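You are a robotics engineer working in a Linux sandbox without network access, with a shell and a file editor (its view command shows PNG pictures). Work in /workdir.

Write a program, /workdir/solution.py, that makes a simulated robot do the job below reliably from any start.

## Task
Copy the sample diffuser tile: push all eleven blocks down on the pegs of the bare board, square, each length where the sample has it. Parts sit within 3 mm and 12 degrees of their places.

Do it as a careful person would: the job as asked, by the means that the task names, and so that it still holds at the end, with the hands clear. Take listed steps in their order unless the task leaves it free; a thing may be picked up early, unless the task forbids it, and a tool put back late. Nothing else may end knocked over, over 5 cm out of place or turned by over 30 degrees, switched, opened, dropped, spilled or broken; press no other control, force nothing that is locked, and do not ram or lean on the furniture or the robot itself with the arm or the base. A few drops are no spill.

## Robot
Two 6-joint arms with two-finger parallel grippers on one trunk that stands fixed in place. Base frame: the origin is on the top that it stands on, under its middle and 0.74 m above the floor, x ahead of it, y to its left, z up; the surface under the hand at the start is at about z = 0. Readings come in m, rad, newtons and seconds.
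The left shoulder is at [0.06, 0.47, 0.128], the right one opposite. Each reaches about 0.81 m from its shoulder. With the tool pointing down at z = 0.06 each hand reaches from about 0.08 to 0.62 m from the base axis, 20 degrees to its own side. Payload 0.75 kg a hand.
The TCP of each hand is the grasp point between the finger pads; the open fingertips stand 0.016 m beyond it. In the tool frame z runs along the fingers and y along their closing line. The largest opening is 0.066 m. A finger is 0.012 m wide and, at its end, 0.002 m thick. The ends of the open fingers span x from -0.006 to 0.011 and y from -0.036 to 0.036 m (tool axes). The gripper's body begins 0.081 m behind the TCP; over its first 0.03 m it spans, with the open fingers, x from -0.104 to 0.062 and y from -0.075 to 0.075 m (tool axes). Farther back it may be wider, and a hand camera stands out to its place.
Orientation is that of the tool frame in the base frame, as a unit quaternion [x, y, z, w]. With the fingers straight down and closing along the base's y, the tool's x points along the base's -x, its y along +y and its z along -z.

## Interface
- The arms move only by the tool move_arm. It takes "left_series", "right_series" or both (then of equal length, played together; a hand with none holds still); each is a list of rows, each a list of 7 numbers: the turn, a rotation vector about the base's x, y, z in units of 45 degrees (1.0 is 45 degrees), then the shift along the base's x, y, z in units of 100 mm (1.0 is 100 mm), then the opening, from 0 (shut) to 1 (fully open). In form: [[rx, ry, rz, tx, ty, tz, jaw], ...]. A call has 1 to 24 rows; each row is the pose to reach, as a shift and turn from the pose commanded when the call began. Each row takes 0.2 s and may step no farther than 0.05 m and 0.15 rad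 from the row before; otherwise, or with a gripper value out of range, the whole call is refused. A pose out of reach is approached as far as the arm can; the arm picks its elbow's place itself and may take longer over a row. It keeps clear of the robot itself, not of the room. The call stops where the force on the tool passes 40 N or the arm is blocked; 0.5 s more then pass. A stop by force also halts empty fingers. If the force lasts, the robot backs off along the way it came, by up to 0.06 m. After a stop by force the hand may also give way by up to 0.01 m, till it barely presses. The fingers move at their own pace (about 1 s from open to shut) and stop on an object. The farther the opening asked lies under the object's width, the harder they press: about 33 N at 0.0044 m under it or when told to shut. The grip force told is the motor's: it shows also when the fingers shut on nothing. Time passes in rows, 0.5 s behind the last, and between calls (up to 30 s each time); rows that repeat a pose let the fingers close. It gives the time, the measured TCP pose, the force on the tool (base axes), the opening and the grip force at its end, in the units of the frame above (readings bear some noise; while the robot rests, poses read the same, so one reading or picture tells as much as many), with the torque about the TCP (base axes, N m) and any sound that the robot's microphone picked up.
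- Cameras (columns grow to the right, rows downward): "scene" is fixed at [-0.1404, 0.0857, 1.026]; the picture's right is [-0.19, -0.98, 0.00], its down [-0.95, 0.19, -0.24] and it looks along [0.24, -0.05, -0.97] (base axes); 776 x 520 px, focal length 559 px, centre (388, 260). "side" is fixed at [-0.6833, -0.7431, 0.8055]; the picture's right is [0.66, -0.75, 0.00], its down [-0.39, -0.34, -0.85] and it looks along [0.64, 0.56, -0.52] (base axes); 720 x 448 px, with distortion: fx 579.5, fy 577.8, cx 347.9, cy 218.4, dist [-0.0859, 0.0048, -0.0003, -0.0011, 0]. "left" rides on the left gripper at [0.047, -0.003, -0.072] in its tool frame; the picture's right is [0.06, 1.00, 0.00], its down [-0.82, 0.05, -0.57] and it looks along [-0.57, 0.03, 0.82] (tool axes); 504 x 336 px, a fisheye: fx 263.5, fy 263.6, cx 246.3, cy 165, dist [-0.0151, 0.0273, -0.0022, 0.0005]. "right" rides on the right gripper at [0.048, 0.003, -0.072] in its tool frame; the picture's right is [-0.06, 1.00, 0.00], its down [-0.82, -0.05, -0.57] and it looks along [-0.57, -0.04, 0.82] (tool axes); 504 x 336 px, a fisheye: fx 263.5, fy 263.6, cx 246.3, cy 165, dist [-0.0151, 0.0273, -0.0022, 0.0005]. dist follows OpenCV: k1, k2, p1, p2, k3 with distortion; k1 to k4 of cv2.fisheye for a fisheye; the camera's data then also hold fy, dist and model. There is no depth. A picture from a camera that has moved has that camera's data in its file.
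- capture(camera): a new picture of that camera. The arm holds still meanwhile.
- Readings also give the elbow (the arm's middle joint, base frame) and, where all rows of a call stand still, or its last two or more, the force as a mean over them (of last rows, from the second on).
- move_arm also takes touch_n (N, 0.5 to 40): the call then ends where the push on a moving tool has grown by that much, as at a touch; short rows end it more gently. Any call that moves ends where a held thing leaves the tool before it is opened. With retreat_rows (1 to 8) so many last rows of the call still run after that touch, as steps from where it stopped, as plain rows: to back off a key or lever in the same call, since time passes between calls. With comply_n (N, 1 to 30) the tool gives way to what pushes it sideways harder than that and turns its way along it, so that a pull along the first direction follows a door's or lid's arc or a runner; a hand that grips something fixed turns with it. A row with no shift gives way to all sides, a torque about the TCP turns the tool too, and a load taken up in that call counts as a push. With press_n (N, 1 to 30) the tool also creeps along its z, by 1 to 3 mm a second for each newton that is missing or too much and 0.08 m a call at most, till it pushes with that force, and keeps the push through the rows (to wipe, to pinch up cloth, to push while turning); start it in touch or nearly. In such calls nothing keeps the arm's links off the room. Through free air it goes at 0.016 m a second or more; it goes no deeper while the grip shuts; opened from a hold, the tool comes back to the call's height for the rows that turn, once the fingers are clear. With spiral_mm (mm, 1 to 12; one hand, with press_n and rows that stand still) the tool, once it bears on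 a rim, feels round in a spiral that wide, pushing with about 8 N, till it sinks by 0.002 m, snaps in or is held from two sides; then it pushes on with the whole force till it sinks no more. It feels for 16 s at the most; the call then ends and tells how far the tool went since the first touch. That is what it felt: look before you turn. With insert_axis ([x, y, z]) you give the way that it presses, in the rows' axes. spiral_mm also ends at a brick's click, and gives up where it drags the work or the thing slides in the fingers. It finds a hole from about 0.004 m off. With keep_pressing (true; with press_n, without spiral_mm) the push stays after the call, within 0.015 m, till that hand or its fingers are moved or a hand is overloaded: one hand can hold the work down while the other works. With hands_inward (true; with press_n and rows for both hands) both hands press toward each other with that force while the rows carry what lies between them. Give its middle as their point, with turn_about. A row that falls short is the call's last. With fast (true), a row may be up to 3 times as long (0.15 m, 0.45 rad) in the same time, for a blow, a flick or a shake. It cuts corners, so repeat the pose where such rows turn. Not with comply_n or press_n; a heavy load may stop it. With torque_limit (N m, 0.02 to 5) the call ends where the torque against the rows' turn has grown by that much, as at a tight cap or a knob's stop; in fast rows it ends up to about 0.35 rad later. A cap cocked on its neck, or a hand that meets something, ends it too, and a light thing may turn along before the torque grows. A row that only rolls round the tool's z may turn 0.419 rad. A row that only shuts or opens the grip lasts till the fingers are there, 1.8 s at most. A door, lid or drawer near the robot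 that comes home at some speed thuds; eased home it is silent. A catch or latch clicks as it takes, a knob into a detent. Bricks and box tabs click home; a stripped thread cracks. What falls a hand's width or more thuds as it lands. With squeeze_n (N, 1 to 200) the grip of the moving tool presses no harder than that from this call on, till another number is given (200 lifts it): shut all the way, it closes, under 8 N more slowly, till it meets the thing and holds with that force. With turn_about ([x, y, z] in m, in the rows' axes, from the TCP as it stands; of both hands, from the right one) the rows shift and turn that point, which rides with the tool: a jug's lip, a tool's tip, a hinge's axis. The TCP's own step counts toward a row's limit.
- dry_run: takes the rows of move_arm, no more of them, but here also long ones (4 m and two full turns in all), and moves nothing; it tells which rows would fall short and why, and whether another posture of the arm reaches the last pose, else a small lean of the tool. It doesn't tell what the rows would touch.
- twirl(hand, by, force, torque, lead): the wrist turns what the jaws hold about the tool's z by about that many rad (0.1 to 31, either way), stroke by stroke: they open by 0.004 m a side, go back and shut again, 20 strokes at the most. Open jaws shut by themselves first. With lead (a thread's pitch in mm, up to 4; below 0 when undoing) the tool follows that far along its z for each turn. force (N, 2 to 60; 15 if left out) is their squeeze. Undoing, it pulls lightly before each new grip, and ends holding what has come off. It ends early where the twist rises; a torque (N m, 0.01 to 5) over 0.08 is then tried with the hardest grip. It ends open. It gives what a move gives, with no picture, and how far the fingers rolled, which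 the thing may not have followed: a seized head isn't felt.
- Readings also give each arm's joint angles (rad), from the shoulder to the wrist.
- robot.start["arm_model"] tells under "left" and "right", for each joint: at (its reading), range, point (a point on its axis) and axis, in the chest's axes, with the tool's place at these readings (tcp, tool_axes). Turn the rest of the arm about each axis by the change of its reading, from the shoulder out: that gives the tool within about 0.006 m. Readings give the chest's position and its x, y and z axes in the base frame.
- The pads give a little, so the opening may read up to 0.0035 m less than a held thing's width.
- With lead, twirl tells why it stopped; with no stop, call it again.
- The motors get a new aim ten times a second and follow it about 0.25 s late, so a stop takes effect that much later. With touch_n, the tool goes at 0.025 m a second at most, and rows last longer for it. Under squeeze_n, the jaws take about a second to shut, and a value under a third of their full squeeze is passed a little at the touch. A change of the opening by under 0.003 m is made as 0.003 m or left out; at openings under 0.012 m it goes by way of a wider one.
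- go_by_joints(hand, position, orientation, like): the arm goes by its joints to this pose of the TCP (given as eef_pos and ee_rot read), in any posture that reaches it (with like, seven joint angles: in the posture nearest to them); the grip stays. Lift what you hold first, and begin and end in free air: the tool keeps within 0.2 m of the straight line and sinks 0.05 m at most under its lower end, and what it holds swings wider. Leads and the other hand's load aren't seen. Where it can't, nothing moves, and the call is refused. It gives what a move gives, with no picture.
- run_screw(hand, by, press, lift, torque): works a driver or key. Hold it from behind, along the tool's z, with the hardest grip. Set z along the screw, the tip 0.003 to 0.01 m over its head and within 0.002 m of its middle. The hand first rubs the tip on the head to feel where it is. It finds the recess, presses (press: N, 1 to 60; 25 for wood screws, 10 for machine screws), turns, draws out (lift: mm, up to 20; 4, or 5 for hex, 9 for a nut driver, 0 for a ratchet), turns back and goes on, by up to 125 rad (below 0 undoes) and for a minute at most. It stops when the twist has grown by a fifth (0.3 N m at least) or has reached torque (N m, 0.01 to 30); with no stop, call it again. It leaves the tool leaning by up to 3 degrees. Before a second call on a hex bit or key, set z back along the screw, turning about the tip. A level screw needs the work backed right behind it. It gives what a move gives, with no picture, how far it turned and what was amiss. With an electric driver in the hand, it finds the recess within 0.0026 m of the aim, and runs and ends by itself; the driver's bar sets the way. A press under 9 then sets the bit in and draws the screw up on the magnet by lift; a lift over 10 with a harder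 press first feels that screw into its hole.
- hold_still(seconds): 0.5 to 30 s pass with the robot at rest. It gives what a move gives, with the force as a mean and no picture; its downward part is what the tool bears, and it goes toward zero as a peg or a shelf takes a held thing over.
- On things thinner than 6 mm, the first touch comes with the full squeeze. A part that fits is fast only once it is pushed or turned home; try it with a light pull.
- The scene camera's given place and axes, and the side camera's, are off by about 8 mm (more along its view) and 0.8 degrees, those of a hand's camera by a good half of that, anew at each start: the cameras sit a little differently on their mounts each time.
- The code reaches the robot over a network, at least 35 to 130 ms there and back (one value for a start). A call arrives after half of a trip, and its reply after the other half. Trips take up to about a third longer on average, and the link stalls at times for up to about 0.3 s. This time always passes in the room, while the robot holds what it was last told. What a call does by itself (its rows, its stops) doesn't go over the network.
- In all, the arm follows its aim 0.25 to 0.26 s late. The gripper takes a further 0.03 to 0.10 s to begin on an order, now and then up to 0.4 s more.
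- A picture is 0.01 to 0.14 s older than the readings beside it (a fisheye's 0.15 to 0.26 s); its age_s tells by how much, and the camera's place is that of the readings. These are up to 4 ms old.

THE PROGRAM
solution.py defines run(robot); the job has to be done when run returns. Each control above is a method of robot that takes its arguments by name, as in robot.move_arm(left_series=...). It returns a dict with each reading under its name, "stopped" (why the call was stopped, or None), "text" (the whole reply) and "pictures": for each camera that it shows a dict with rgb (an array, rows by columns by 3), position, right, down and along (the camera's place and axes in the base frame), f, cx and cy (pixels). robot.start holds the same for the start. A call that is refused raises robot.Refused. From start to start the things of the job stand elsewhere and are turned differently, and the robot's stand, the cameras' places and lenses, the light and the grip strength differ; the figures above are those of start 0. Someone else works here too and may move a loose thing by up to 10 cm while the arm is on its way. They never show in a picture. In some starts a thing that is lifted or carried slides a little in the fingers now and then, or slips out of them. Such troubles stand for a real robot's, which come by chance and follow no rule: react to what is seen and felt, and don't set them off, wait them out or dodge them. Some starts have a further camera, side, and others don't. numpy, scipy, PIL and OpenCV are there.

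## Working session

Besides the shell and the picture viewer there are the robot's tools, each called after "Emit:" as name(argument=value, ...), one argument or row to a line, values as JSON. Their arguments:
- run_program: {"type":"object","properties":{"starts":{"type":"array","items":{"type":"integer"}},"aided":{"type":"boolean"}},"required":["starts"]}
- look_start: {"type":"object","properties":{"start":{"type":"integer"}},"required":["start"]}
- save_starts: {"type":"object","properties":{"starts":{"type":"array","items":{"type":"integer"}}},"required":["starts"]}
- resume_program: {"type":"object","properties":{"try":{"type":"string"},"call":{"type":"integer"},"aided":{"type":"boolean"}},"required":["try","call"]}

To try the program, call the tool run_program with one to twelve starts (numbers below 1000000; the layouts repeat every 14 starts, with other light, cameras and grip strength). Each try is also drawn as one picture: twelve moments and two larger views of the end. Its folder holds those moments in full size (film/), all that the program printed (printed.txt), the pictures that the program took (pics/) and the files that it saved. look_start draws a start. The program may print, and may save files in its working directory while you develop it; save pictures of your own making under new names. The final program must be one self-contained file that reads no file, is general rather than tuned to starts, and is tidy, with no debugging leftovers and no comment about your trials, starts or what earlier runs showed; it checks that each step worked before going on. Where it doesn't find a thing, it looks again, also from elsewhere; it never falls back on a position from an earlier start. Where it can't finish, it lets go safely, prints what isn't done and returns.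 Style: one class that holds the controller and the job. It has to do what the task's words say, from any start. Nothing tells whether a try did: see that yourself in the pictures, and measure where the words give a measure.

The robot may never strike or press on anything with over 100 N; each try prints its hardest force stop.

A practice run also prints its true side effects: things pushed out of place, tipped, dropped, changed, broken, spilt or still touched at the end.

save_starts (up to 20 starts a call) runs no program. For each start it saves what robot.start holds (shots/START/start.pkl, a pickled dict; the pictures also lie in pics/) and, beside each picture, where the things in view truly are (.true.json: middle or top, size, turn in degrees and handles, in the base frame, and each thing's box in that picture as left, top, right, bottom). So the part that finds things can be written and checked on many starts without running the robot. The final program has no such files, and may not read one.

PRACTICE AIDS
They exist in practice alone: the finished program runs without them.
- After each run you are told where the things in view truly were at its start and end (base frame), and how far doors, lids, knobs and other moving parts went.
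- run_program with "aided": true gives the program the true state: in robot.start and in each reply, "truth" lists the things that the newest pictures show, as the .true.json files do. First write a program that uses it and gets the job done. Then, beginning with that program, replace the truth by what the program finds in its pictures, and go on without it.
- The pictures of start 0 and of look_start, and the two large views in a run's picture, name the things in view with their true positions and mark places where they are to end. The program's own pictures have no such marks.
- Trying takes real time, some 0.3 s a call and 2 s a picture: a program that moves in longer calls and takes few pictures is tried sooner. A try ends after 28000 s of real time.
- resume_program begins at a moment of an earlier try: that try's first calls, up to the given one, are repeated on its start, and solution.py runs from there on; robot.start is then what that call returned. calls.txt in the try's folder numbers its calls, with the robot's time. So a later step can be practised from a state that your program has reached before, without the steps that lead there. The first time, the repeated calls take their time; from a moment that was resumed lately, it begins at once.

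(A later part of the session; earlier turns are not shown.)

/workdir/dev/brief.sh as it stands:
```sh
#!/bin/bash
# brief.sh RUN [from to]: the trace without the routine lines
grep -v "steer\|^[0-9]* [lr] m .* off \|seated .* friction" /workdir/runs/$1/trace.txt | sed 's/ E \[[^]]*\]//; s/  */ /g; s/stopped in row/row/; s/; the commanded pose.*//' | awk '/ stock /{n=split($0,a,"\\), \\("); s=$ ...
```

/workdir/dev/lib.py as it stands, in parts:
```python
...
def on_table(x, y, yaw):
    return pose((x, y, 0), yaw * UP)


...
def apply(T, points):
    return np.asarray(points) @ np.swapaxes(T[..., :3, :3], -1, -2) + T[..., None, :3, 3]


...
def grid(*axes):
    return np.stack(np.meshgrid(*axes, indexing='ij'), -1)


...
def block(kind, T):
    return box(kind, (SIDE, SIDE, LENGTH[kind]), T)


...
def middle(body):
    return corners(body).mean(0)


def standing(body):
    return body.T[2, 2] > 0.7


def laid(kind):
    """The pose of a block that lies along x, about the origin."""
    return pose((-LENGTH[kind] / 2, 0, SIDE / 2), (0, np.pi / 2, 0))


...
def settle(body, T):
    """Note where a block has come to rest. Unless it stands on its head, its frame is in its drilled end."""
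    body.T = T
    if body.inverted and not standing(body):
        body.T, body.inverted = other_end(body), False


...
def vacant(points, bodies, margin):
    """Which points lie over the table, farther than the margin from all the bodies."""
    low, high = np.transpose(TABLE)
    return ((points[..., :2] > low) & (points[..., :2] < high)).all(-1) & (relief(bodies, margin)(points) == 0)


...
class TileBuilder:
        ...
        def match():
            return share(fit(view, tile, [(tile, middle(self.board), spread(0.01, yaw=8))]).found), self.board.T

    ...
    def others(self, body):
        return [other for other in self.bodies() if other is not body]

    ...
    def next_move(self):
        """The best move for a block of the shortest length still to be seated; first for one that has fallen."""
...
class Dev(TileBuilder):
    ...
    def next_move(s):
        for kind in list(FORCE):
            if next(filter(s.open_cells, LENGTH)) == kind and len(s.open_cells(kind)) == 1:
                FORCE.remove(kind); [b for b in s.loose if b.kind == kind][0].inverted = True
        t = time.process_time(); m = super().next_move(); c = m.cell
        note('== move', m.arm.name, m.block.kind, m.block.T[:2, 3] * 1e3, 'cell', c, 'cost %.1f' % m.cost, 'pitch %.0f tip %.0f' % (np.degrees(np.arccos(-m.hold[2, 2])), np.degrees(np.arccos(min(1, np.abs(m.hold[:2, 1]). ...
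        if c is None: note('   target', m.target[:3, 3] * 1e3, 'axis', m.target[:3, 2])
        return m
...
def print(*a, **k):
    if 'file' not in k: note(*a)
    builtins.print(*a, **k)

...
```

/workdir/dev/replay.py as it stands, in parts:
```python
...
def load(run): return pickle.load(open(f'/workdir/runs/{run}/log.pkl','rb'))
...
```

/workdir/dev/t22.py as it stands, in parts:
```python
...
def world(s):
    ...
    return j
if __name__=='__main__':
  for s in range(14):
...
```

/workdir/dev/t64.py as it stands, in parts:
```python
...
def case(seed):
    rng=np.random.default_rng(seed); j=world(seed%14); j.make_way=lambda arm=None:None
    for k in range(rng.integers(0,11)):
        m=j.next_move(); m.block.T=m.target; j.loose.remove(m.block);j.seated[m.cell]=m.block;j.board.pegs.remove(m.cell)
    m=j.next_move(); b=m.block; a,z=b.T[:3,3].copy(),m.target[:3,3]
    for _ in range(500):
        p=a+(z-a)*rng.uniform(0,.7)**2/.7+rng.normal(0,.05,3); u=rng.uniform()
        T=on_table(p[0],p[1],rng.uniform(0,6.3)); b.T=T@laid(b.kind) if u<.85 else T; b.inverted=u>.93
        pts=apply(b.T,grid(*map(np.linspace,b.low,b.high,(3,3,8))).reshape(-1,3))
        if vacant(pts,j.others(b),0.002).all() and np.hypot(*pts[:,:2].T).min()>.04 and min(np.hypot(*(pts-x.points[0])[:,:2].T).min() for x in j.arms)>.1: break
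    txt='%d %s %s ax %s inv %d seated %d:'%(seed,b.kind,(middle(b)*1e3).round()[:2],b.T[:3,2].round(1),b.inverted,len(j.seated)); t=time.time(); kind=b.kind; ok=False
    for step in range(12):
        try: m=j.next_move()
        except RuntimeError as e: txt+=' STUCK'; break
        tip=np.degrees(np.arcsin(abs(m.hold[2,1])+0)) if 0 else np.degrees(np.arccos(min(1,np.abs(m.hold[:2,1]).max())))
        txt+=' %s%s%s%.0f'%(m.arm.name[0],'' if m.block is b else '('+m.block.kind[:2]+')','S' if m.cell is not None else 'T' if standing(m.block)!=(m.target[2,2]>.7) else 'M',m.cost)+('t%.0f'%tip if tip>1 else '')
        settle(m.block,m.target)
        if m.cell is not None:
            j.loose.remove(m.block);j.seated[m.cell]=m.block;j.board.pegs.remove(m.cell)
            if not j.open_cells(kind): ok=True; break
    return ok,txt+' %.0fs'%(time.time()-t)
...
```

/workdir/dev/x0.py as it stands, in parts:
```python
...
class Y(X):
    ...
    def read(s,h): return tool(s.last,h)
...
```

Emit:
run_program(
  starts=[10,11,12,13,14,15,16,17],
  aided=true,
)

```text
start 10: the program ran to its end; ended at 781 s after 597 calls; force stops 0; side effects: none; picture: runs/040_start10/film.png
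truly, at the start (base frame, m): pegged diffuser board middle [0.167, -0.049, 0.015], turned -93.0 degrees; medium diffuser block middle [0.013, 0.132, 0.028], turned -123.0 degrees; short diffuser block middle [0.067, -0.303, 0.015], turned -124.0 degrees; long diffuser block middle [0.159, -0.243, 0.04], turned -60.0 degrees; short diffuser block middle [0.035, 0.235, 0.015], turned -135.0 degrees; short diffuser block middle [0.253, -0.322, 0.015], turned -97.0 degrees; extra long diffuser block middle [0.198, 0.098, 0.053], turned -117.0 degrees; long diffuser block middle [0.14, 0.16, 0.04], turned -108.0 degrees; long diffuser block middle [0.02, -0.232, 0.04], turned -45.0 degrees; short diffuser block middle [0.179, 0.227, 0.015], turned -104.0 degrees; extra long diffuser block middle [0.258, -0.21, 0.053], turned -129.0 degrees; medium diffuser block middle [0.133, -0.307, 0.028], turned -103.0 degrees; sample diffuser tile middle [0.342, -0.032, 0.062], turned -88.0 degrees; sample sign middle [0.4, -0.275, 0.107], turned -103.0 degrees; offcuts carton middle [0.5, 0.408, 0.06], turned -86.0 degrees
truly, at the end (base frame, m): pegged diffuser board middle [0.169, -0.053, 0.015], turned -94.0 degrees; medium diffuser block middle [0.203, -0.112, 0.046], turned -93.0 degrees; short diffuser block middle [0.132, -0.031, 0.033], turned 86.0 degrees; long diffuser block middle [0.165, -0.109, 0.058], turned -94.0 degrees; short diffuser block middle [0.208, -0.036, 0.033], turned 177.0 degrees; short diffuser block middle [0.127, -0.107, 0.033], turned 86.0 degrees; extra long diffuser block middle [0.169, -0.034, 0.071], turned -4.0 degrees; long diffuser block middle [0.13, -0.069, 0.058], turned -94.0 degrees; long diffuser block middle [0.21, 0.001,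 0.058], turned -93.0 degrees; short diffuser block middle [0.173, 0.005, 0.033], turned 87.0 degrees; extra long diffuser block middle [0.205, -0.074, 0.071], turned 176.0 degrees; medium diffuser block middle [0.135, 0.006, 0.046], turned 176.0 degrees; sample sign middle [0.403, -0.277, 0.107], turned -104.0 degrees; offcuts carton middle [0.5, 0.408, 0.06], turned -86.0 degrees
Trouble: the block slipped out of the hand
Trouble: dropped on purpose
Trouble: dropped on purpose
Trouble: the block slipped out of the hand
Trouble: dropped on purpose
Trouble: the teal block is the wrong way round
Trouble: dropped on purpose
Trouble: the block slipped out of the hand
Trouble: the brown block is the wrong way round
Trouble: the left arm was stopped on its way
Trouble: the brown block is the wrong way round

start 11: the program ran to its end; ended at 798 s after 622 calls; force stops 0; side effects: none; picture: runs/040_start11/film.png
truly, at the start (base frame, m): pegged diffuser board middle [0.178, -0.035, 0.015], turned -63.0 degrees; medium diffuser block middle [0.124, 0.212, 0.028], turned -89.0 degrees; short diffuser block middle [0.116, -0.296, 0.015], turned -65.0 degrees; long diffuser block middle [0.026, -0.096, 0.04], turned -73.0 degrees; short diffuser block middle [0.067, 0.245, 0.015], turned -117.0 degrees; short diffuser block middle [0.196, -0.317, 0.015], turned -74.0 degrees; extra long diffuser block middle [0.101, 0.156, 0.053], turned -76.0 degrees; long diffuser block middle [0.272, 0.144, 0.04], turned -76.0 degrees; long diffuser block middle [0.013, -0.24, 0.04], turned -109.0 degrees; short diffuser block middle [0.286, 0.223, 0.015], turned -98.0 degrees; extra long diffuser block middle [0.186, -0.188, 0.053], turned -105.0 degrees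; medium diffuser block middle [0.112, -0.23, 0.028], turned -70.0 degrees; sample diffuser tile middle [0.422, 0.076, 0.062], turned -69.0 degrees; sample sign middle [0.393, -0.313, 0.107], turned -128.0 degrees; offcuts carton middle [0.5, 0.408, 0.06], turned -86.0 degrees
truly, at the end (base frame, m): pegged diffuser board middle [0.177, -0.043, 0.015], turned -62.0 degrees; medium diffuser block middle [0.116, -0.011, 0.046], turned -152.0 degrees; short diffuser block middle [0.171, -0.112, 0.033], turned -62.0 degrees; long diffuser block middle [0.204, -0.093, 0.058], turned 28.0 degrees; short diffuser block middle [0.202, -0.009, 0.033], turned -62.0 degrees; short diffuser block middle [0.134, -0.044, 0.033], turned 118.0 degrees; extra long diffuser block middle [0.168, -0.027, 0.071], turned -62.0 degrees; long diffuser block middle [0.183, 0.025, 0.058], turned -61.0 degrees; long diffuser block middle [0.152, -0.078, 0.058], turned 29.0 degrees; short diffuser block middle [0.15, 0.007, 0.033], turned -62.0 degrees; extra long diffuser block middle [0.22, -0.042, 0.071], turned -151.0 degrees; medium diffuser block middle [0.237, -0.075, 0.046], turned -152.0 degrees; sample sign middle [0.393, -0.313, 0.107], turned -128.0 degrees; offcuts carton middle [0.5, 0.408, 0.06], turned -86.0 degrees
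Trouble: dropped on purpose
Trouble: dropped on purpose
Trouble: the beige block is the wrong way round
Trouble: dropped on purpose
Trouble: the block slipped out of the hand
Trouble: the orange block is the wrong way round
Trouble: dropped on purpose
Trouble: the block slipped out of the hand
Trouble: the teal block is the wrong way round
Trouble: dropped on purpose
Trouble: the brown block is the wrong way round

start 12: the program ran to its end; ended at 362 s after 135 calls; force stops 0; side effects: none; picture: runs/040_start12/film.png
truly, at the start (base frame, m): pegged diffuser board middle [0.149, -0.01, 0.015], turned -103.0 degrees; medium diffuser block middle [0.049, 0.17, 0.028], turned -104.0 degrees; short diffuser block middle [-0.01, -0.325, 0.015], turned -109.0 degrees; long diffuser block middle [0.021, -0.123, 0.04], turned -86.0 degrees; short diffuser block middle [0.123, 0.308, 0.015], turned -69.0 degrees; short diffuser block middle [0.202, -0.301, 0.015], turned -139.0 degrees; extra long diffuser block middle [0.113, 0.162, 0.053], turned -90.0 degrees; long diffuser block middle [0.149, 0.232, 0.04], turned -93.0 degrees; long diffuser block middle [0.126, -0.246, 0.04], turned -103.0 degrees; short diffuser block middle [0.173, 0.166, 0.015], turned -48.0 degrees; extra long diffuser block middle [0.29, -0.247, 0.053], turned -99.0 degrees; medium diffuser block middle [0.059, -0.235, 0.028], turned -114.0 degrees; sample diffuser tile middle [0.446, 0.011, 0.062], turned -60.0 degrees; sample sign middle [0.41, -0.275, 0.107], turned -92.0 degrees; offcuts carton middle [0.5, 0.408, 0.06], turned -86.0 degrees
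truly, at the end (base frame, m): pegged diffuser board middle [0.149, -0.009, 0.015], turned -104.0 degrees; medium diffuser block middle [0.049, 0.17, 0.028], turned -104.0 degrees; short diffuser block middle [0.098, -0.055, 0.033], turned 76.0 degrees; long diffuser block middle [0.021, -0.123, 0.04], turned -86.0 degrees; short diffuser block middle [0.161, 0.218, 0.098], turned 138.0 degrees; short diffuser block middle [0.19, 0.0, 0.033], turned -104.0 degrees; extra long diffuser block middle [0.113, 0.162, 0.053], turned -90.0 degrees; long diffuser block middle [0.148, 0.231, 0.04], turned -96.0 degrees; long diffuser block middle [0.126, -0.246, 0.04], turned -103.0 degrees; short diffuser block middle [0.173, 0.166, 0.015], turned -48.0 degrees; extra long diffuser block middle [0.29, -0.247, 0.053], turned -99.0 degrees; medium diffuser block middle [0.059, -0.235, 0.028], turned -114.0 degrees; sample sign middle [0.41, -0.275, 0.107], turned -92.0 degrees; offcuts carton middle [0.5, 0.408, 0.06], turned -86.0 degrees
Trouble: dropped on purpose
Trouble: the beige block is not as it was
Trouble: the beige block is not as it was
Trouble: the beige block is not as it was
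Trouble: the beige block is not as it was
Trouble: the beige block is not as it was
Trouble: the beige block is not as it was
Trouble: the beige block is not as it was
Not done: 2 beige still to be seated.
Not done: 2 orange still to be seated.
Not done: 3 teal still to be seated.
Not done: 2 brown still to be seated.

start 13: the program ran to its end; ended at 194 s after 139 calls; force stops 0; side effects: none; picture: runs/040_start13/film.png
truly, at the start (base frame, m): pegged diffuser board middle [0.169, 0.008, 0.015], turned -107.0 degrees; medium diffuser block middle [0.132, 0.199, 0.028], turned -84.0 degrees; short diffuser block middle [-0.011, -0.265, 0.015], turned -134.0 degrees; long diffuser block middle [0.129, -0.161, 0.04], turned -68.0 degrees; short diffuser block middle [0.067, 0.291, 0.015], turned -97.0 degrees; short diffuser block middle [0.253, -0.279, 0.015], turned -64.0 degrees; extra long diffuser block middle [0.007, 0.082, 0.053], turned -67.0 degrees; long diffuser block middle [0.28, 0.24, 0.04], turned -115.0 degrees; long diffuser block middle [0.047, -0.179, 0.04], turned -67.0 degrees; short diffuser block middle [0.355, 0.274, 0.015], turned -55.0 degrees; extra long diffuser block middle [0.224, -0.148, 0.053], turned -86.0 degrees; medium diffuser block middle [0.122, -0.27, 0.028], turned -78.0 degrees; sample diffuser tile middle [0.368, 0.039, 0.062], turned -107.0 degrees; sample sign middle [0.411, -0.281, 0.107], turned -65.0 degrees; offcuts carton middle [0.5, 0.458, 0.06], turned -86.0 degrees
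truly, at the end (base frame, m): pegged diffuser board middle [0.171, 0.009, 0.015], turned -108.0 degrees; medium diffuser block middle [0.132, 0.199, 0.028], turned -84.0 degrees; short diffuser block middle [0.213, 0.015, 0.033], turned 162.0 degrees; long diffuser block middle [0.146, -0.208, 0.04], turned -90.0 degrees; short diffuser block middle [0.188, 0.062, 0.033], turned -108.0 degrees; short diffuser block middle [0.361, -0.121, 0.018], turned -42.0 degrees; extra long diffuser block middle [0.007, 0.082, 0.053], turned -67.0 degrees; long diffuser block middle [0.28, 0.24, 0.04], turned -115.0 degrees; long diffuser block middle [0.047, -0.179, 0.04], turned -67.0 degrees; short diffuser block middle [0.14, 0.038, 0.033], turned 72.0 degrees; extra long diffuser block middle [0.224, -0.148, 0.053], turned -86.0 degrees; medium diffuser block middle [0.122, -0.27, 0.028], turned -78.0 degrees; sample sign middle [0.411, -0.281, 0.107], turned -65.0 degrees; offcuts carton middle [0.5, 0.458, 0.06], turned -86.0 degrees
Trouble: dropped on purpose
Trouble: no beige block can be brought to its place
Trouble: no beige block can be brought to its place
Trouble: no beige block can be brought to its place
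Trouble: no beige block can be brought to its place
Trouble: no beige block can be brought to its place
Trouble: no beige block can be brought to its place
Trouble: no beige block can be brought to its place
Trouble: no beige block can be brought to its place
Not done: 1 beige still to be seated.
Not done: 2 orange still to be seated.
Not done: 3 teal still to be seated.
Not done: 2 brown still to be seated.

start 14: the program ran to its end; ended at 826 s after 617 calls; force stops 0; side effects: none; picture: runs/040_start14/film.png
truly, at the start (base frame, m): pegged diffuser board middle [0.162, -0.006, 0.015], turned -65.0 degrees; medium diffuser block middle [0.02, 0.186, 0.028], turned -102.0 degrees; short diffuser block middle [0.089, -0.236, 0.015], turned -75.0 degrees; long diffuser block middle [0.25, -0.155, 0.04], turned -76.0 degrees; short diffuser block middle [0.128, 0.216, 0.015], turned -99.0 degrees; short diffuser block middle [0.175, -0.326, 0.015], turned -75.0 degrees; extra long diffuser block middle [0.026, 0.094, 0.053], turned -103.0 degrees; long diffuser block middle [0.211, 0.199, 0.04], turned -89.0 degrees; long diffuser block middle [0.003, -0.237, 0.04], turned -72.0 degrees; short diffuser block middle [0.238, 0.269, 0.015], turned -118.0 degrees; extra long diffuser block middle [0.111, -0.159, 0.053], turned -73.0 degrees; medium diffuser block middle [0.206, -0.226, 0.028], turned -109.0 degrees; sample diffuser tile middle [0.391, -0.04, 0.062], turned -83.0 degrees; sample sign middle [0.441, -0.312, 0.107], turned -100.0 degrees; offcuts carton middle [0.5, 0.408, 0.06], turned -86.0 degrees
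truly, at the end (base frame, m): pegged diffuser board middle [0.167, -0.008, 0.015], turned -64.0 degrees; medium diffuser block middle [0.108, 0.026, 0.046], turned -64.0 degrees; short diffuser block middle [0.158, -0.076, 0.033], turned 26.0 degrees; long diffuser block middle [0.192, -0.059, 0.058], turned -153.0 degrees; short diffuser block middle [0.193, 0.026, 0.033], turned -64.0 degrees; short diffuser block middle [0.124, -0.008, 0.033], turned -155.0 degrees; extra long diffuser block middle [0.158, 0.009, 0.071], turned -63.0 degrees; long diffuser block middle [0.176, 0.06, 0.058], turned -64.0 degrees; long diffuser block middle [0.141, -0.042, 0.058], turned 26.0 degrees; short diffuser block middle [0.142, 0.043, 0.033], turned -154.0 degrees; extra long diffuser block middle [0.209, -0.008, 0.071], turned 27.0 degrees; medium diffuser block middle [0.226, -0.042, 0.046], turned -63.0 degrees; sample sign middle [0.441, -0.312, 0.107], turned -100.0 degrees; offcuts carton middle [0.5, 0.408, 0.06], turned -86.0 degrees
Trouble: the block slipped out of the hand
Trouble: dropped on purpose
Trouble: the beige block is not as it was
Trouble: the beige block is the wrong way round
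Trouble: dropped on purpose
Trouble: the block slipped out of the hand
Trouble: the teal block is the wrong way round
Trouble: the block slipped out of the hand
Trouble: the block slipped out of the hand
Trouble: the teal block is the wrong way round
Trouble: dropped on purpose

start 15: the program ran to its end; ended at 706 s after 575 calls; force stops 0; side effects: none; picture: runs/040_start15/film.png
truly, at the start (base frame, m): pegged diffuser board middle [0.159, -0.03, 0.015], turned -79.0 degrees; medium diffuser block middle [-0.033, 0.087, 0.028], turned -63.0 degrees; short diffuser block middle [0.164, -0.324, 0.015], turned -87.0 degrees; long diffuser block middle [0.177, -0.219, 0.04], turned -110.0 degrees; short diffuser block middle [0.044, 0.186, 0.015], turned -78.0 degrees; short diffuser block middle [0.235, -0.308, 0.015], turned -94.0 degrees; extra long diffuser block middle [0.143, 0.123, 0.053], turned -77.0 degrees; long diffuser block middle [0.163, 0.215, 0.04], turned -113.0 degrees; long diffuser block middle [0.025, -0.155, 0.04], turned -63.0 degrees; short diffuser block middle [0.295, 0.224, 0.015], turned -78.0 degrees; extra long diffuser block middle [0.337, -0.122, 0.053], turned -61.0 degrees; medium diffuser block middle [0.085, -0.231, 0.028], turned -122.0 degrees; sample diffuser tile middle [0.402, 0.076, 0.062], turned -82.0 degrees; sample sign middle [0.395, -0.314, 0.107], turned -57.0 degrees; offcuts carton middle [0.5, 0.408, 0.06], turned -86.0 degrees
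truly, at the end (base frame, m): pegged diffuser board middle [0.159, -0.029, 0.015], turned -79.0 degrees; medium diffuser block middle [0.111, 0.019, 0.046], turned 101.0 degrees; short diffuser block middle [0.133, -0.092, 0.033], turned -79.0 degrees; long diffuser block middle [0.17, -0.086, 0.058], turned -169.0 degrees; short diffuser block middle [0.193, -0.003, 0.033], turned 11.0 degrees; short diffuser block middle [0.119, -0.018, 0.033], turned -168.0 degrees; extra long diffuser block middle [0.2, -0.041, 0.071], turned -79.0 degrees; long diffuser block middle [0.126, -0.055, 0.058], turned 102.0 degrees; long diffuser block middle [0.186, 0.034, 0.058], turned -78.0 degrees; short diffuser block middle [0.149, 0.027, 0.033], turned 11.0 degrees; extra long diffuser block middle [0.156, -0.01, 0.071], turned 101.0 degrees; medium diffuser block middle [0.208, -0.078, 0.046], turned -79.0 degrees; sample sign middle [0.395, -0.314, 0.107], turned -57.0 degrees; offcuts carton middle [0.5, 0.408, 0.06], turned -86.0 degrees
Trouble: dropped on purpose
Trouble: dropped on purpose
Trouble: dropped on purpose
Trouble: the teal block is the wrong way round
Trouble: dropped on purpose
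Trouble: the teal block is the wrong way round
Trouble: dropped on purpose
Trouble: the brown block is the wrong way round

start 16: the program ran to its end; ended at 759 s after 576 calls; force stops 0; side effects: none; picture: runs/040_start16/film.png
truly, at the start (base frame, m): pegged diffuser board middle [0.158, 0.051, 0.015], turned -74.0 degrees; medium diffuser block middle [0.027, 0.12, 0.028], turned -117.0 degrees; short diffuser block middle [0.078, -0.257, 0.015], turned -95.0 degrees; long diffuser block middle [0.123, -0.137, 0.04], turned -109.0 degrees; short diffuser block middle [0.113, 0.313, 0.015], turned -129.0 degrees; short diffuser block middle [0.145, -0.23, 0.015], turned -96.0 degrees; extra long diffuser block middle [0.127, 0.243, 0.053], turned -65.0 degrees; long diffuser block middle [0.239, 0.234, 0.04], turned -72.0 degrees; long diffuser block middle [-0.021, -0.17, 0.04], turned -73.0 degrees; short diffuser block middle [0.313, 0.28, 0.015], turned -72.0 degrees; extra long diffuser block middle [0.191, -0.133, 0.053], turned -81.0 degrees; medium diffuser block middle [0.163, -0.301, 0.028], turned -83.0 degrees; offcuts carton middle [0.5, 0.458, 0.06], turned -86.0 degrees; sample sign middle [0.49, -0.141, 0.107], turned -103.0 degrees; sample diffuser tile middle [0.377, 0.121, 0.062], turned -101.0 degrees
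truly, at the end (base frame, m): pegged diffuser board middle [0.159, 0.048, 0.015], turned -74.0 degrees; medium diffuser block middle [0.107, 0.092, 0.046], turned -164.0 degrees; short diffuser block middle [0.139, -0.017, 0.033], turned -164.0 degrees; long diffuser block middle [0.128, 0.019, 0.058], turned 106.0 degrees; short diffuser block middle [0.143, 0.103, 0.033], turned 106.0 degrees; short diffuser block middle [0.19, 0.077, 0.033], turned -75.0 degrees; extra long diffuser block middle [0.154, 0.066, 0.071], turned -164.0 degrees; long diffuser block middle [0.18, 0.113, 0.058], turned -74.0 degrees; long diffuser block middle [0.175, -0.007, 0.058], turned -74.0 degrees; short diffuser block middle [0.117, 0.055, 0.033], turned -74.0 degrees; extra long diffuser block middle [0.201, 0.04, 0.071], turned -74.0 degrees; medium diffuser block middle [0.212, 0.003, 0.046], turned -74.0 degrees; offcuts carton middle [0.5, 0.458, 0.06], turned -86.0 degrees; sample diffuser tile middle [0.377, 0.121, 0.062], turned -101.0 degrees
Trouble: dropped on purpose
Trouble: the left arm was stopped on its way
Trouble: dropped on purpose
Trouble: dropped on purpose
Trouble: the teal block is the wrong way round
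Trouble: dropped on purpose
Trouble: the brown block is the wrong way round
Trouble: dropped on purpose
Trouble: the brown block is the wrong way round

start 17: the program ran to its end; ended at 748 s after 588 calls; force stops 0; side effects: none; picture: runs/040_start17/film.png
truly, at the start (base frame, m): pegged diffuser board middle [0.159, -0.049, 0.015], turned -114.0 degrees; medium diffuser block middle [0.002, 0.092, 0.028], turned -124.0 degrees; short diffuser block middle [0.136, -0.329, 0.015], turned -110.0 degrees; long diffuser block middle [0.002, -0.117, 0.04], turned -64.0 degrees; short diffuser block middle [0.098, 0.246, 0.015], turned -97.0 degrees; short diffuser block middle [0.204, -0.375, 0.015], turned -86.0 degrees; extra long diffuser block middle [0.095, 0.153, 0.053], turned -97.0 degrees; long diffuser block middle [0.174, 0.111, 0.04], turned -97.0 degrees; long diffuser block middle [0.03, -0.213, 0.04], turned -83.0 degrees; short diffuser block middle [0.219, 0.215, 0.015], turned -96.0 degrees; extra long diffuser block middle [0.233, -0.266, 0.053], turned -91.0 degrees; medium diffuser block middle [0.2, -0.209, 0.028], turned -76.0 degrees; sample diffuser tile middle [0.4, 0.008, 0.062], turned -126.0 degrees; offcuts carton middle [0.5, 0.408, 0.06], turned -86.0 degrees; sample sign middle [0.393, -0.321, 0.107], turned -109.0 degrees
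truly, at the end (base frame, m): pegged diffuser board middle [0.16, -0.047, 0.015], turned -114.0 degrees; medium diffuser block middle [0.149, 0.02, 0.046], turned 156.0 degrees; short diffuser block middle [0.103, -0.083, 0.033], turned 155.0 degrees; long diffuser block middle [0.118, -0.049, 0.058], turned -114.0 degrees; short diffuser block middle [0.133, -0.014, 0.033], turned 66.0 degrees; short diffuser block middle [0.203, -0.045, 0.033], turned 156.0 degrees; extra long diffuser block middle [0.168, -0.03, 0.071], turned 66.0 degrees; long diffuser block middle [0.218, -0.01, 0.058], turned -115.0 degrees; long diffuser block middle [0.137, -0.099, 0.058], turned -23.0 degrees; short diffuser block middle [0.183, 0.005, 0.033], turned -114.0 degrees; extra long diffuser block middle [0.187, -0.08, 0.071], turned -114.0 degrees; medium diffuser block middle [0.172, -0.115, 0.046], turned -24.0 degrees; sample sign middle [0.393, -0.321, 0.107], turned -109.0 degrees; offcuts carton middle [0.5, 0.408, 0.06], turned -86.0 degrees
Trouble: dropped on purpose
Trouble: dropped on purpose
Trouble: dropped on purpose
Trouble: dropped on purpose
Trouble: the teal block is not as it was
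Trouble: dropped on purpose
Trouble: the brown block is the wrong way round
Trouble: the block slipped out of the hand
Trouble: the brown block is the wrong way round
```

```bash
cd /workdir && dev/brief.sh 040_start12 | sed -n '16,42p' | cut -c1-200; echo; dev/brief.sh 040_start13 | sed -n '8,48p' | grep -v "pick err" | cut -c1-200; for s in 10 16; do echo "== $s"; dev/brief.sh 040_start$s | grep -B9 -A3 "was stopped" | cut -c1-220; done; ls runs/040_start12/s*.jpg runs/040_start13/s*.jpg | tr '\n' ' '
```

```text
47 r m 0.81/304 b0.00 pick err [-0.9 0.99 -2.18 0.55 -1. 0.51] seen 0.87 hole -0.01 F [-0. 0. 0.] 0.6s
49 r m 0.84/307 b0.00 pick err [-0.5 0.24 0.02 -0.15 -0.53 -0.11] seen 0.89 hole -0.01 F [-2. 0. -2.] 0.4s
50 gripped 0.0351 29.6
65 r m 0.99/380 b0.99 F [-0. 0. -2.] 0.1s
== move left beige [128.72 317.64] cell 4 cost 7.9 pitch 0 tip 0 0.7s
70 l m 0.99/460 b0.98 pick err [ 4.16 6.27 72.86 -0.52 -0.37 5.21] seen 1.00 hole 0.00 F [ 1. -2. 1.] 0.1s
72 l m 0.96/420 b0.27 pick err [-2.59 2.99 26.64 0.28 0.19 -0.21] seen 0.96 hole -0.01 F [ 0. -1. 1.] 0.1s
74 l m 0.98/377 b0.10 pick err [-0.38 0.39 -0.14 0.25 -0.17 -0.3 ] seen 0.98 hole -0.02 F [1. 0. 0.] 0.1s
75 gripped 0.0354 30.1
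drop at 6
Trouble: dropped on purpose
80 stock 8: 'be', 177, 177, 15)]
82 r m 0.96/719 b0.94 F [-0. -3. -2.] 0.2s
82 stock 9: 'be-*', 109, -46, 64)]
== move right beige [112.22 -31.37] cell None cost 6.5 pitch 55 tip 0 1.3s
 target [330. 180. 0.] axis [0. 0. 1.]
85 r m 0.87/825 b0.92 F [0. 2. 1.] 0.2s
85 stock 8: 'be', 177, 175, 15)]
Trouble: the beige block is not as it was
87 stock 8: 'be', 177, 175, 15)]
89 r m 0.96/713 b0.95 F [-1. -3. -2.] 0.2s
89 stock 9: 'be-*', 106, -42, 69)]
== move left beige [ 91.96 -38.37] cell None cost 1.1 pitch 55 tip 0 1.7s
 target [300. 120. 0.] axis [ 0. -0. 1.]
94 l m 0.84/793 b0.87 F [-1. 6. -2.] 0.8s
94 stock 8: 'be', 177, 176, 15)]
Trouble: the beige block is not as it was

25 gripped 0.0351 33.0
drop at 25
28 move_arm ['heard: thud']
Trouble: dropped on purpose
31 stock 11: 'be', 366, -120, 15)]
== move right beige [ -6.7 -264.59] cell 1 cost 2.9 pitch 0 tip 0 1.1s
40 gripped 0.0351 33.0
52 r m 0.98/441 b0.97 F [-1. -0. -1.] 0.1s
== move left beige [ 71.28 291.9 ] cell 4 cost 6.1 pitch 12 tip 0 0.7s
61 gripped 0.0355 33.3
79 l m 0.97/572 b0.96 F [ 0. -0. -2.] 0.2s
== move left beige [361.31 275.77] cell 9 cost 9.2 pitch 12 tip 0 0.4s
87 gripped 0.0351 33.4
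112 l m 0.97/654 b0.98 F [ 0. -0. -2.] 0.2s
== move right teal [ 132.3 -164.63] cell None cost 0.2 pitch 0 tip 0 3.7s
 target [ 150. -210. 0.] axis [0. 0. 1.]
121 gripped 0.0347 33.1
123 r m 0.98/444 b0.98 held 0.98 foot [ 0.32 -0.5 74.81] low 37.2 F [ 1. 3. -2.] 0.2s
125 r m 0.97/386 b0.97 held 0.97 foot [ 0.37 -0.49 74.85] low 8.2 F [-0. 0. 0.] 0.2s
129 r m 0.98/697 b0.98 F [-0. 0. -2.] 0.2s
Trouble: no beige block can be brought to its place
132 stock 8: 'be', 366, -120, 15)]
Trouble: no beige block can be brought to its place
133 stock 8: 'be', 366, -120, 15)]
Trouble: no beige block can be brought to its place
134 stock 8: 'be', 366, -120, 15)]
== 10
 target [ 60. 120. 0.] axis [0. 0. 1.]
430 l m 0.85/664 b0.88 F [0. 0. 1.] 0.2s
Trouble: the brown block is the wrong way round
434 stock 2: 434 stock [('br-', 292, -176, 18 'br-', 110, 94, 18)]
== move left brown [160.89 82.39] cell None cost 6.0 pitch 55 tip 0 2.3s
 target [150. 120. 0.] axis [-0. -0. 1.]
438 l m 0.96/483 b0.95 pick err [-1.04 -2.6 66.76 0.01 1.31 -0.47] seen 0.99 hole 0.00 F [1. 3. 0.] 0.1s
440 l m 0.93/365 b0.93 pick err [ 0.65 1.3 30.47 0.42 0.74 -0.44] seen 0.95 hole 0.00 F [ 1. -1. 1.] 0.1s
441 move_arm ["left hand out of reach, approached as far as the arm can: row 2 (row 2: the arm would meet the robot's body; short by 0.005 m and 0.0 rad)"]
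Trouble: the left arm was stopped on its way
446 stock 2: 446 stock [('br-', 292, -176, 18 'br-', 109, 94, 18)]
== move left brown [160.48 82.36] cell None cost 6.4 pitch 45 tip 0 2.3s
 target [150. 120. 0.] axis [-0. 0. 1.]
== 16
61 r m 0.98/426 b0.96 pick err [-0.99 -2.4 28.72 -0.28 0.06 -0.54] seen 1.00 hole -0.01 F [-1. -0. 1.] 0.1s
63 r m 0.99/361 b0.57 pick err [ 0.15 -2.05 0.36 -0.13 0.3 0.41] seen 1.00 hole -0.00 F [-0. 0. 0.] 0.1s
65 r m 1.00/360 b0.57 pick err [ 0.12 -1.75 -1.19 -0.2 0.3 -0.04] seen 1.00 hole -0.01 F [ 0. -0. 1.] 0.1s
66 gripped 0.0353 33.4
80 r m 0.92/711 b0.90 F [-1. -0. -1.] 0.1s
== move left beige [122.95 311.54] cell 4 cost 10.6 pitch 0 tip 0 0.6s
85 l m 0.97/292 b0.23 pick err [ 2.47 0.08 67.64 0.28 -0.23 -1.39] seen 1.00 hole -0.00 F [1. 0. 2.] 0.1s
87 l m 0.95/294 b0.00 pick err [-0.05 2.6 30.47 0.07 -0.23 -0.17] seen 1.00 hole -0.01 F [0. 1. 1.] 0.1s
88 move_arm ["left hand out of reach, approached as far as the arm can: row 2 (row 2: the arm would meet the robot's body; short by 0.015 m and 0.0 rad)"]
Trouble: the left arm was stopped on its way
93 stock 9: 'be-', 288, 263, 18)]
== move left beige [123.25 311.81] cell 4 cost 10.7 pitch 0 tip 0 0.3s
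96 l m 0.97/406 b0.00 pick err [-4.11 7.86 66.68 -0.08 0.23 0.13] seen 0.98 hole -0.01 F [1. 1. 1.] 0.1s
runs/040_start12/s005.jpg runs/040_start12/s080.jpg runs/040_start12/s082.jpg runs/040_start12/s085.jpg runs/040_start12/s087.jpg runs/040_start12/s089.jpg runs/040_start12/s094.jpg runs/040_start12/s097.jpg runs/040_start12/s099.jpg runs/040_start12/s102.jpg runs/040_start12/s105.jpg runs/040_start12/s107.jpg runs/040_start12/s110.jpg runs/040_start12/s112.jpg runs/040_start12/s114.jpg runs/040_start12/s117.jpg runs/040_start12/s119.jpg runs/040_start12/s121.jpg runs/040_start12/s124.jpg runs/040_start12/s126.jpg runs/040_start12/s128.jpg runs/040_start12/s132.jpg runs/040_start13/s005.jpg runs/040_start13/s031.jpg runs/040_start13/s132.jpg runs/040_start13/s133.jpg runs/040_start13/s134.jpg runs/040_start13/s135.jpg runs/040_start13/s136.jpg runs/040_start13/s137.jpg runs/040_start13/s138.jpg 
```

```bash
cd /workdir && python - <<'EOF'
import cv2, numpy as np
a=cv2.imread('runs/040_start12/s080.jpg'); b=cv2.imread('runs/040_start13/s132.jpg'); c=cv2.imread('runs/040_start12/s082.jpg')
print(a.shape,c.shape)
top=np.hstack([a[250:800,350:1150],b[150:700,550:1350]])
cv2.imwrite('tmp/m.jpg',np.vstack([top,np.hstack([cv2.resize(c,(800,533)),cv2.resize(cv2.imread('runs/040_start12/s094.jpg'),(800,533))])]))
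EOF
```

```text
(1040, 1552, 3) (672, 1008, 3)
```

View /workdir/tmp/m.jpg

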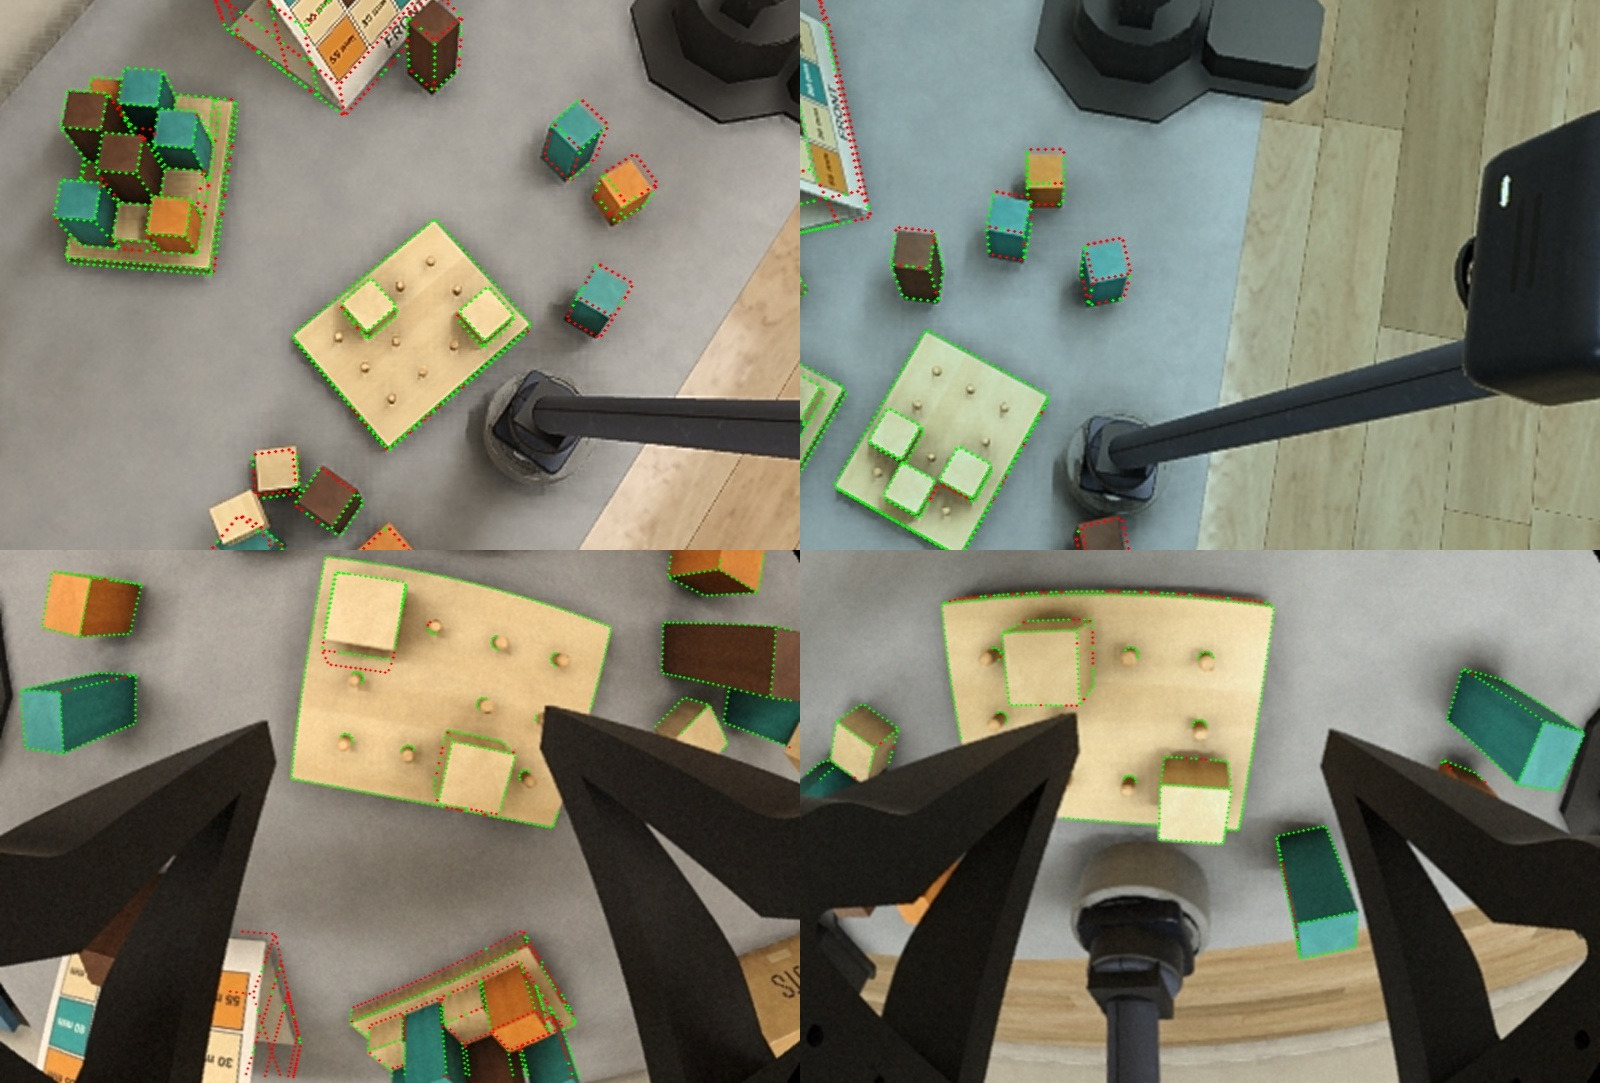

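```bash
cd /workdir/dev && cat > t83.py <<'EOF'
from t22 import *
import copy
CACHE={}
def stage(s,k):
    if s not in CACHE:
        j=world(s); j.make_way=lambda arm=None:None; j.robot.start=None; L=[]
        for _ in range(11):
            m=j.next_move(); L.append((copy.deepcopy(j),j.loose.index(m.block),m.target[:3,3].copy()))
            m.block.T=m.target; j.loose.remove(m.block);j.seated[m.cell]=m.block;j.board.pegs.remove(m.cell)
        CACHE[s]=L
    j,i,z=CACHE[s][k]; j=copy.deepcopy(j)
    return j,j.loose[i],z
def make(seed):
    rng=np.random.default_rng(seed); j,b,z=stage(seed%14,rng.integers(0,11)); a=b.T[:3,3].copy()
    for _ in range(500):
        p=a+(z-a)*rng.uniform(0,1)**2+rng.normal(0,rng.choice([.04,.08]),3); u=rng.uniform()
        T=on_table(p[0],p[1],rng.uniform(0,6.3)); b.T=T@laid(b.kind) if u<.8 else T; b.inverted=u>.9
        pts=apply(b.T,grid(*map(np.linspace,b.low,b.high,(3,3,8))).reshape(-1,3))
        if vacant(pts,j.others(b),0.002).all() and np.hypot(*pts[:,:2].T).min()>.04 and min(np.hypot(*(pts-x.points[0])[:,:2].T).min() for x in j.arms)>.1: break
    return j,b
def solve(j,b,txt):
    t=time.time(); ok=False
    for step in range(14):
        try: m=j.next_move()
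        except RuntimeError as e: txt+=' STUCK'; break
        tip=np.degrees(np.arccos(min(1,np.abs(m.hold[:2,1]).max())))
        txt+=' %s%s%s%.0f'%(m.arm.name[0],'' if m.block is b else '('+m.block.kind[:2]+')','S' if m.cell is not None else 'T' if standing(m.block)!=(m.target[2,2]>.7) else 'M',m.cost)+('t%.0f'%tip if tip>1 else '')
        settle(m.block,m.target)
        if m.cell is not None:
            j.loose.remove(m.block);j.seated[m.cell]=m.block;j.board.pegs.remove(m.cell)
            if m.block is b: ok=True; break
    return ok,txt+' %.0fs'%(time.time()-t)
def case(seed):
    j,b=make(seed)
    return solve(j,b,'%d %s %s ax %s inv %d seated %d:'%(seed,b.kind,(middle(b)*1e3).round()[:2],b.T[:3,2].round(1),b.inverted,len(j.seated)))
if __name__=='__main__':
    from multiprocessing import Pool
    cv2.setNumThreads(1)
    seeds=sorted(range(int(sys.argv[1]),int(sys.argv[2])),key=lambda s:s%14) if sys.argv[1]!='-' else list(map(int,sys.argv[2:]))
    with Pool(2) as p:
        for ok,txt in p.imap_unordered(case,seeds,chunksize=1 if sys.argv[1]=='-' else 10): builtins.print('ok  ' if ok else 'FAIL',txt,flush=True)
EOF
mkdir -p ../tmp/mc && cp lib.py t22.py t83.py ../tmp/mc/ && ln -sfn /workdir/shots ../tmp/shots && cd ../tmp/mc && (nohup python t83.py 0 420 > ../t83_a.txt 2>&1 &) ; sleep 120; cat /workdir/tmp/t83_a.txt | tail -8
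```

```text
ok   29 brown [ 265. -139.] ax [0. 0. 1.] inv 1 seated 10: lT2 lT1 lS3 5s
ok   43 orange [ 26. 120.] ax [-0.2  1.   0. ] inv 0 seated 5: lT4 lS3 2s
ok   57 beige [201. 251.] ax [-0.9  0.4  0. ] inv 0 seated 0: l(be)S2 r(be)S6 r(be)S9 lM12t24 lT2 lS5 7s
ok   71 brown [319. -89.] ax [-0.5 -0.9  0. ] inv 0 seated 10: rT13t12 lS3 1s
ok   85 teal [ 128. -220.] ax [0.1 1.  0. ] inv 0 seated 7: r(te)S1 rT14t24 rS2 2s
ok   99 brown [297. -41.] ax [-0.2  1.   0. ] inv 0 seated 10: rT8 rS1 1s
ok   113 beige [ 230. -393.] ax [0. 0. 1.] inv 1 seated 3: rT8 rT12t12 rS3 3s
ok   127 orange [-8. 65.] ax [ 1.  -0.2  0. ] inv 0 seated 5: lM8 lT17t24 lS3 6s
```

```bash
cd /workdir/dev && grep -l "find_tumbled" t*.py | tr '\n' ' '; cat > t84.py <<'EOF'
# every look in the logs after which a tumbled block was added
import glob,re,os
for p in sorted(glob.glob('/workdir/runs/0[234]*/trace.txt')):
    L=open(p).read().split('\n'); prev=0
    for i,l in enumerate(L):
        if ' stock ' in l:
            n=l.count("*'")
            if n and re.match(r'\d+ [lr] m',L[i-1]) and l.split()[0]==L[i-1].split()[0] and n>prev:
                nxt=next((x for x in L[i+1:] if x.startswith('Trouble') or 'gripped' in x),'')
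                print(os.path.basename(os.path.dirname(p)),l.split()[0],re.findall(r"\('(\w+-?\*)', ([^)]*)\)",l),nxt[:45])
            prev=n
EOF
python t84.py | cut -c1-130
```

```text
t55.py 026_start22 147 [('be-*', '144, -75, 36')] Trouble: the beige block is the wrong way rou
028_start22 31 [('be*', '270, -208, 86')] 40 gripped 0.0352 33.2
028_start22 106 [('be-*', '341, -11, 74')] 116 gripped 0.0354 32.9
028_start33 54 [('be-*', '353, -200, 91')] 62 gripped 0.0355 26.4
028_start42 72 [('be-*', '132, 1, 39')] 81 gripped 0.0353 31.0
029_start22 31 [('be*', '201, -50, 39')] Trouble: the beige block is the wrong way rou
029_start22 46 [('be*', '200, -50, 40')] Trouble: the beige block is the wrong way rou
029_start22 397 [('be*', '189, -33, 32')] Trouble: the beige block is not as it was
029_start33 54 [('be*', '134, -37, 39')] 62 gripped 0.0355 26.8
029_start42 66 [('be*', '131, 24, 38')] Trouble: the beige block is the wrong way rou
029_start42 347 [('be-*', '145, 10, 54')] Trouble: the beige block is not as it was
031_start0 18 [('te*', '-2, -261, 13')] 27 gripped 0.0354 33.2
031_start4 382 [('te-*', '157, -51, 77')] Trouble: the teal block is not as it was
031_start4 398 [('te-*', '152, -52, 65')] 412 gripped 0.0352 32.8
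031_start4 507 [('br-*', '179, -71, 74')] 525 gripped 0.036 33.1
031_start5 59 [('be*', '134, -97, 38')] Trouble: the beige block is the wrong way rou
031_start7 161 [('be*', '253, -117, 21')] Trouble: the beige block is not as it was
032_start0 108 [('te-*', '4, -249, 22')] 119 gripped 0.0351 32.6
032_start7 52 [('be-*', '251, 60, 24')] Trouble: the beige block is not as it was
033_start0 18 [('te-*', '4, -249, 22')] 27 gripped 0.0354 33.2
033_start21 26 [('be*', '372, 56, 14')] 34 gripped 0.035 33.5
038_start78 84 [('be*', '10, -327, 16')] Trouble: the beige block is not as it was
038_start83 200 [('te-*', '268, 63, 34')] Trouble: the teal block is the wrong way roun
040_start12 82 [('be-*', '109, -46, 64')] Trouble: the beige block is not as it was
040_start12 89 [('be-*', '106, -42, 69')] Trouble: the beige block is not as it was
040_start12 99 [('be*', '105, -41, 58')] Trouble: the beige block is not as it was
040_start12 107 [('be-*', '107, -45, 61')] Trouble: the beige block is not as it was
040_start12 114 [('be-*', '103, -44, 67')] Trouble: the beige block is not as it was
040_start12 121 [('be-*', '103, -44, 66')] Trouble: the beige block is not as it was
040_start12 128 [('be-*', '105, -49, 66')] Trouble: the beige block is not as it was
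040_start17 373 [('te*', '79, -128, 43')] Trouble: the teal block is not as it was
```

```bash
cd /workdir/dev && cat t55.py | head -40; python - <<'EOF'
import pickle
D=pickle.load(open('/workdir/runs/040_start12/log.pkl','rb'))
print([t for t in D['log'][80][2]['truth'] if t['centre'][2]>.09 and 'block' in t['name']])
print(D['log'][82][0], D['log'][82][1], len(D['log'][82][2]['truth']), D['log'][82][2]['pictures']['right'].keys())
EOF
grep -n "def true_bodies" -A16 lib.py
```

```text
from replay import *
KIND={'short':'beige','medium':'orange','long':'teal','extra':'brown'}
def odd(t):
    L=LENGTH[KIND[t['name'].split()[0]]]; z=t['centre'][2]
    return not(min(abs(z-x) for x in (L/2,.018))<.0012 or (abs(z-L/2-.018)<.001 and t['tilt']<3))
def gather():
    out=[]
    for p in sorted(glob.glob('/workdir/runs/0[2-9][689]*')+glob.glob('/workdir/runs/03*')):
        run=os.path.basename(p)
        try: D=load(run)
        except Exception: continue
        k=0
        for n in sorted(D['states']):
            if n>=len(D['log']): continue
            st=unplain(D['states'][n]); cam=D['log'][n][1]['camera']; r=D['log'][n][2]
            if any(a.held for a in st['arms']) or not st['pattern']: continue
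            pic=r['pictures'][cam]; v=Record(picture=pic,T=camera_pose(pic))
            for t in r.get('truth',[]):
                if 'block' in t['name'] and odd(t):
                    px=pixels(v,np.array(t['centre'])); d=np.linalg.norm(v.T[:3,3]-t['centre'])
                    if 30<px[0]<470 and 20<px[1] and (px[1]<120 or 170<px[0]<330 and px[1]<300) and d<.33 and k<7:
                        out.append((run,n,KIND[t['name'].split()[0]],np.array(t['centre']),d)); k+=1
    return out
def one(run,n,kind,c,d):
    D=load(run); j,arm=restore(D,n); j.loose=[b for b in j.loose if not b.tumbled and np.linalg.norm(middle(b)-c)>.02]
    v=j.look(arm); t=time.time()
    b=find_tumbled(v,kind,j.tile(),j.loose,j.scenery())
    return (run,n,kind,'d %.2f'%d,b and ('%.2f'%b.seen,((middle(b)-c)*1e3).round()),'%.1f'%(time.time()-t)),cv2.resize(draw(v,j.tile()+j.loose+[b]*(b is not None)),(378,252),interpolation=cv2.INTER_AREA)
from multiprocessing import Pool
cv2.setNumThreads(1)
with Pool(2) as p: R=p.starmap(one,gather())
for r,_ in R: builtins.print(*r)
ims=[im for _,im in R]; ims+=[ims[0]*0]*(-len(ims)%4)
cv2.imwrite('../tmp/m.jpg',np.vstack([np.hstack(ims[i:i+4]) for i in range(0,len(ims),4)]))
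[{'name': 'short diffuser block', 'centre': [0.161, 0.218, 0.098], 'size': [0.036, 0.036, 0.03], 'yaw': 138.0, 'tilt': 90, 'foot_top_z': [0.08, 0.116]}]
capture {'camera': 'right'} 15 dict_keys(['position', 'right', 'down', 'along', 'f', 'cx', 'cy', 'fy', 'dist', 'model', 'age_s', 'rgb'])
1647:def true_bodies(truth):
1648-    B = []
1649-    for t in truth:
1650-        if 'board' in t['name']:
1651-            B.insert(0, box('beige', PLATE, on_table(*t['centre'][:2], wrapped(np.radians(t['yaw'] + 90), np.pi))))
1652-        if 'block' in t['name'] and t['tilt'] < 5:
1653-            kind = [k for k, l in LENGTH.items() if abs(l - t['size'][2]) < .002]
1654-            if kind: B.append(block(kind[0], on_table(*t['centre'][:2], np.radians(t['yaw']))))
1655-    return B
1656-
1657-def draw(view, bodies, scale=2):
1658-    im = cv2.resize(view.picture['rgb'][..., ::-1], None, fx=scale, fy=scale, interpolation=cv2.INTER_CUBIC)
1659-    if not bodies: return im
1660-    bodies = [Record(**{**vars(b), 'kind': 'beige' if b.kind == 'card' else b.kind}) for b in bodies]
1661-    v = Record(**vars(view)); e = fit(v, bodies, [(None, v.T[:3, 3], spread())], (2,))
1662-    for p, f in zip(e.spots, e.found):
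1663-        cv2.circle(im, tuple(int(x) for x in np.round(((p + .5) * scale - .5) * 16)), 16, (0, 255, 0) if f else (0, 0, 255), -1, cv2.LINE_AA, 4)
```

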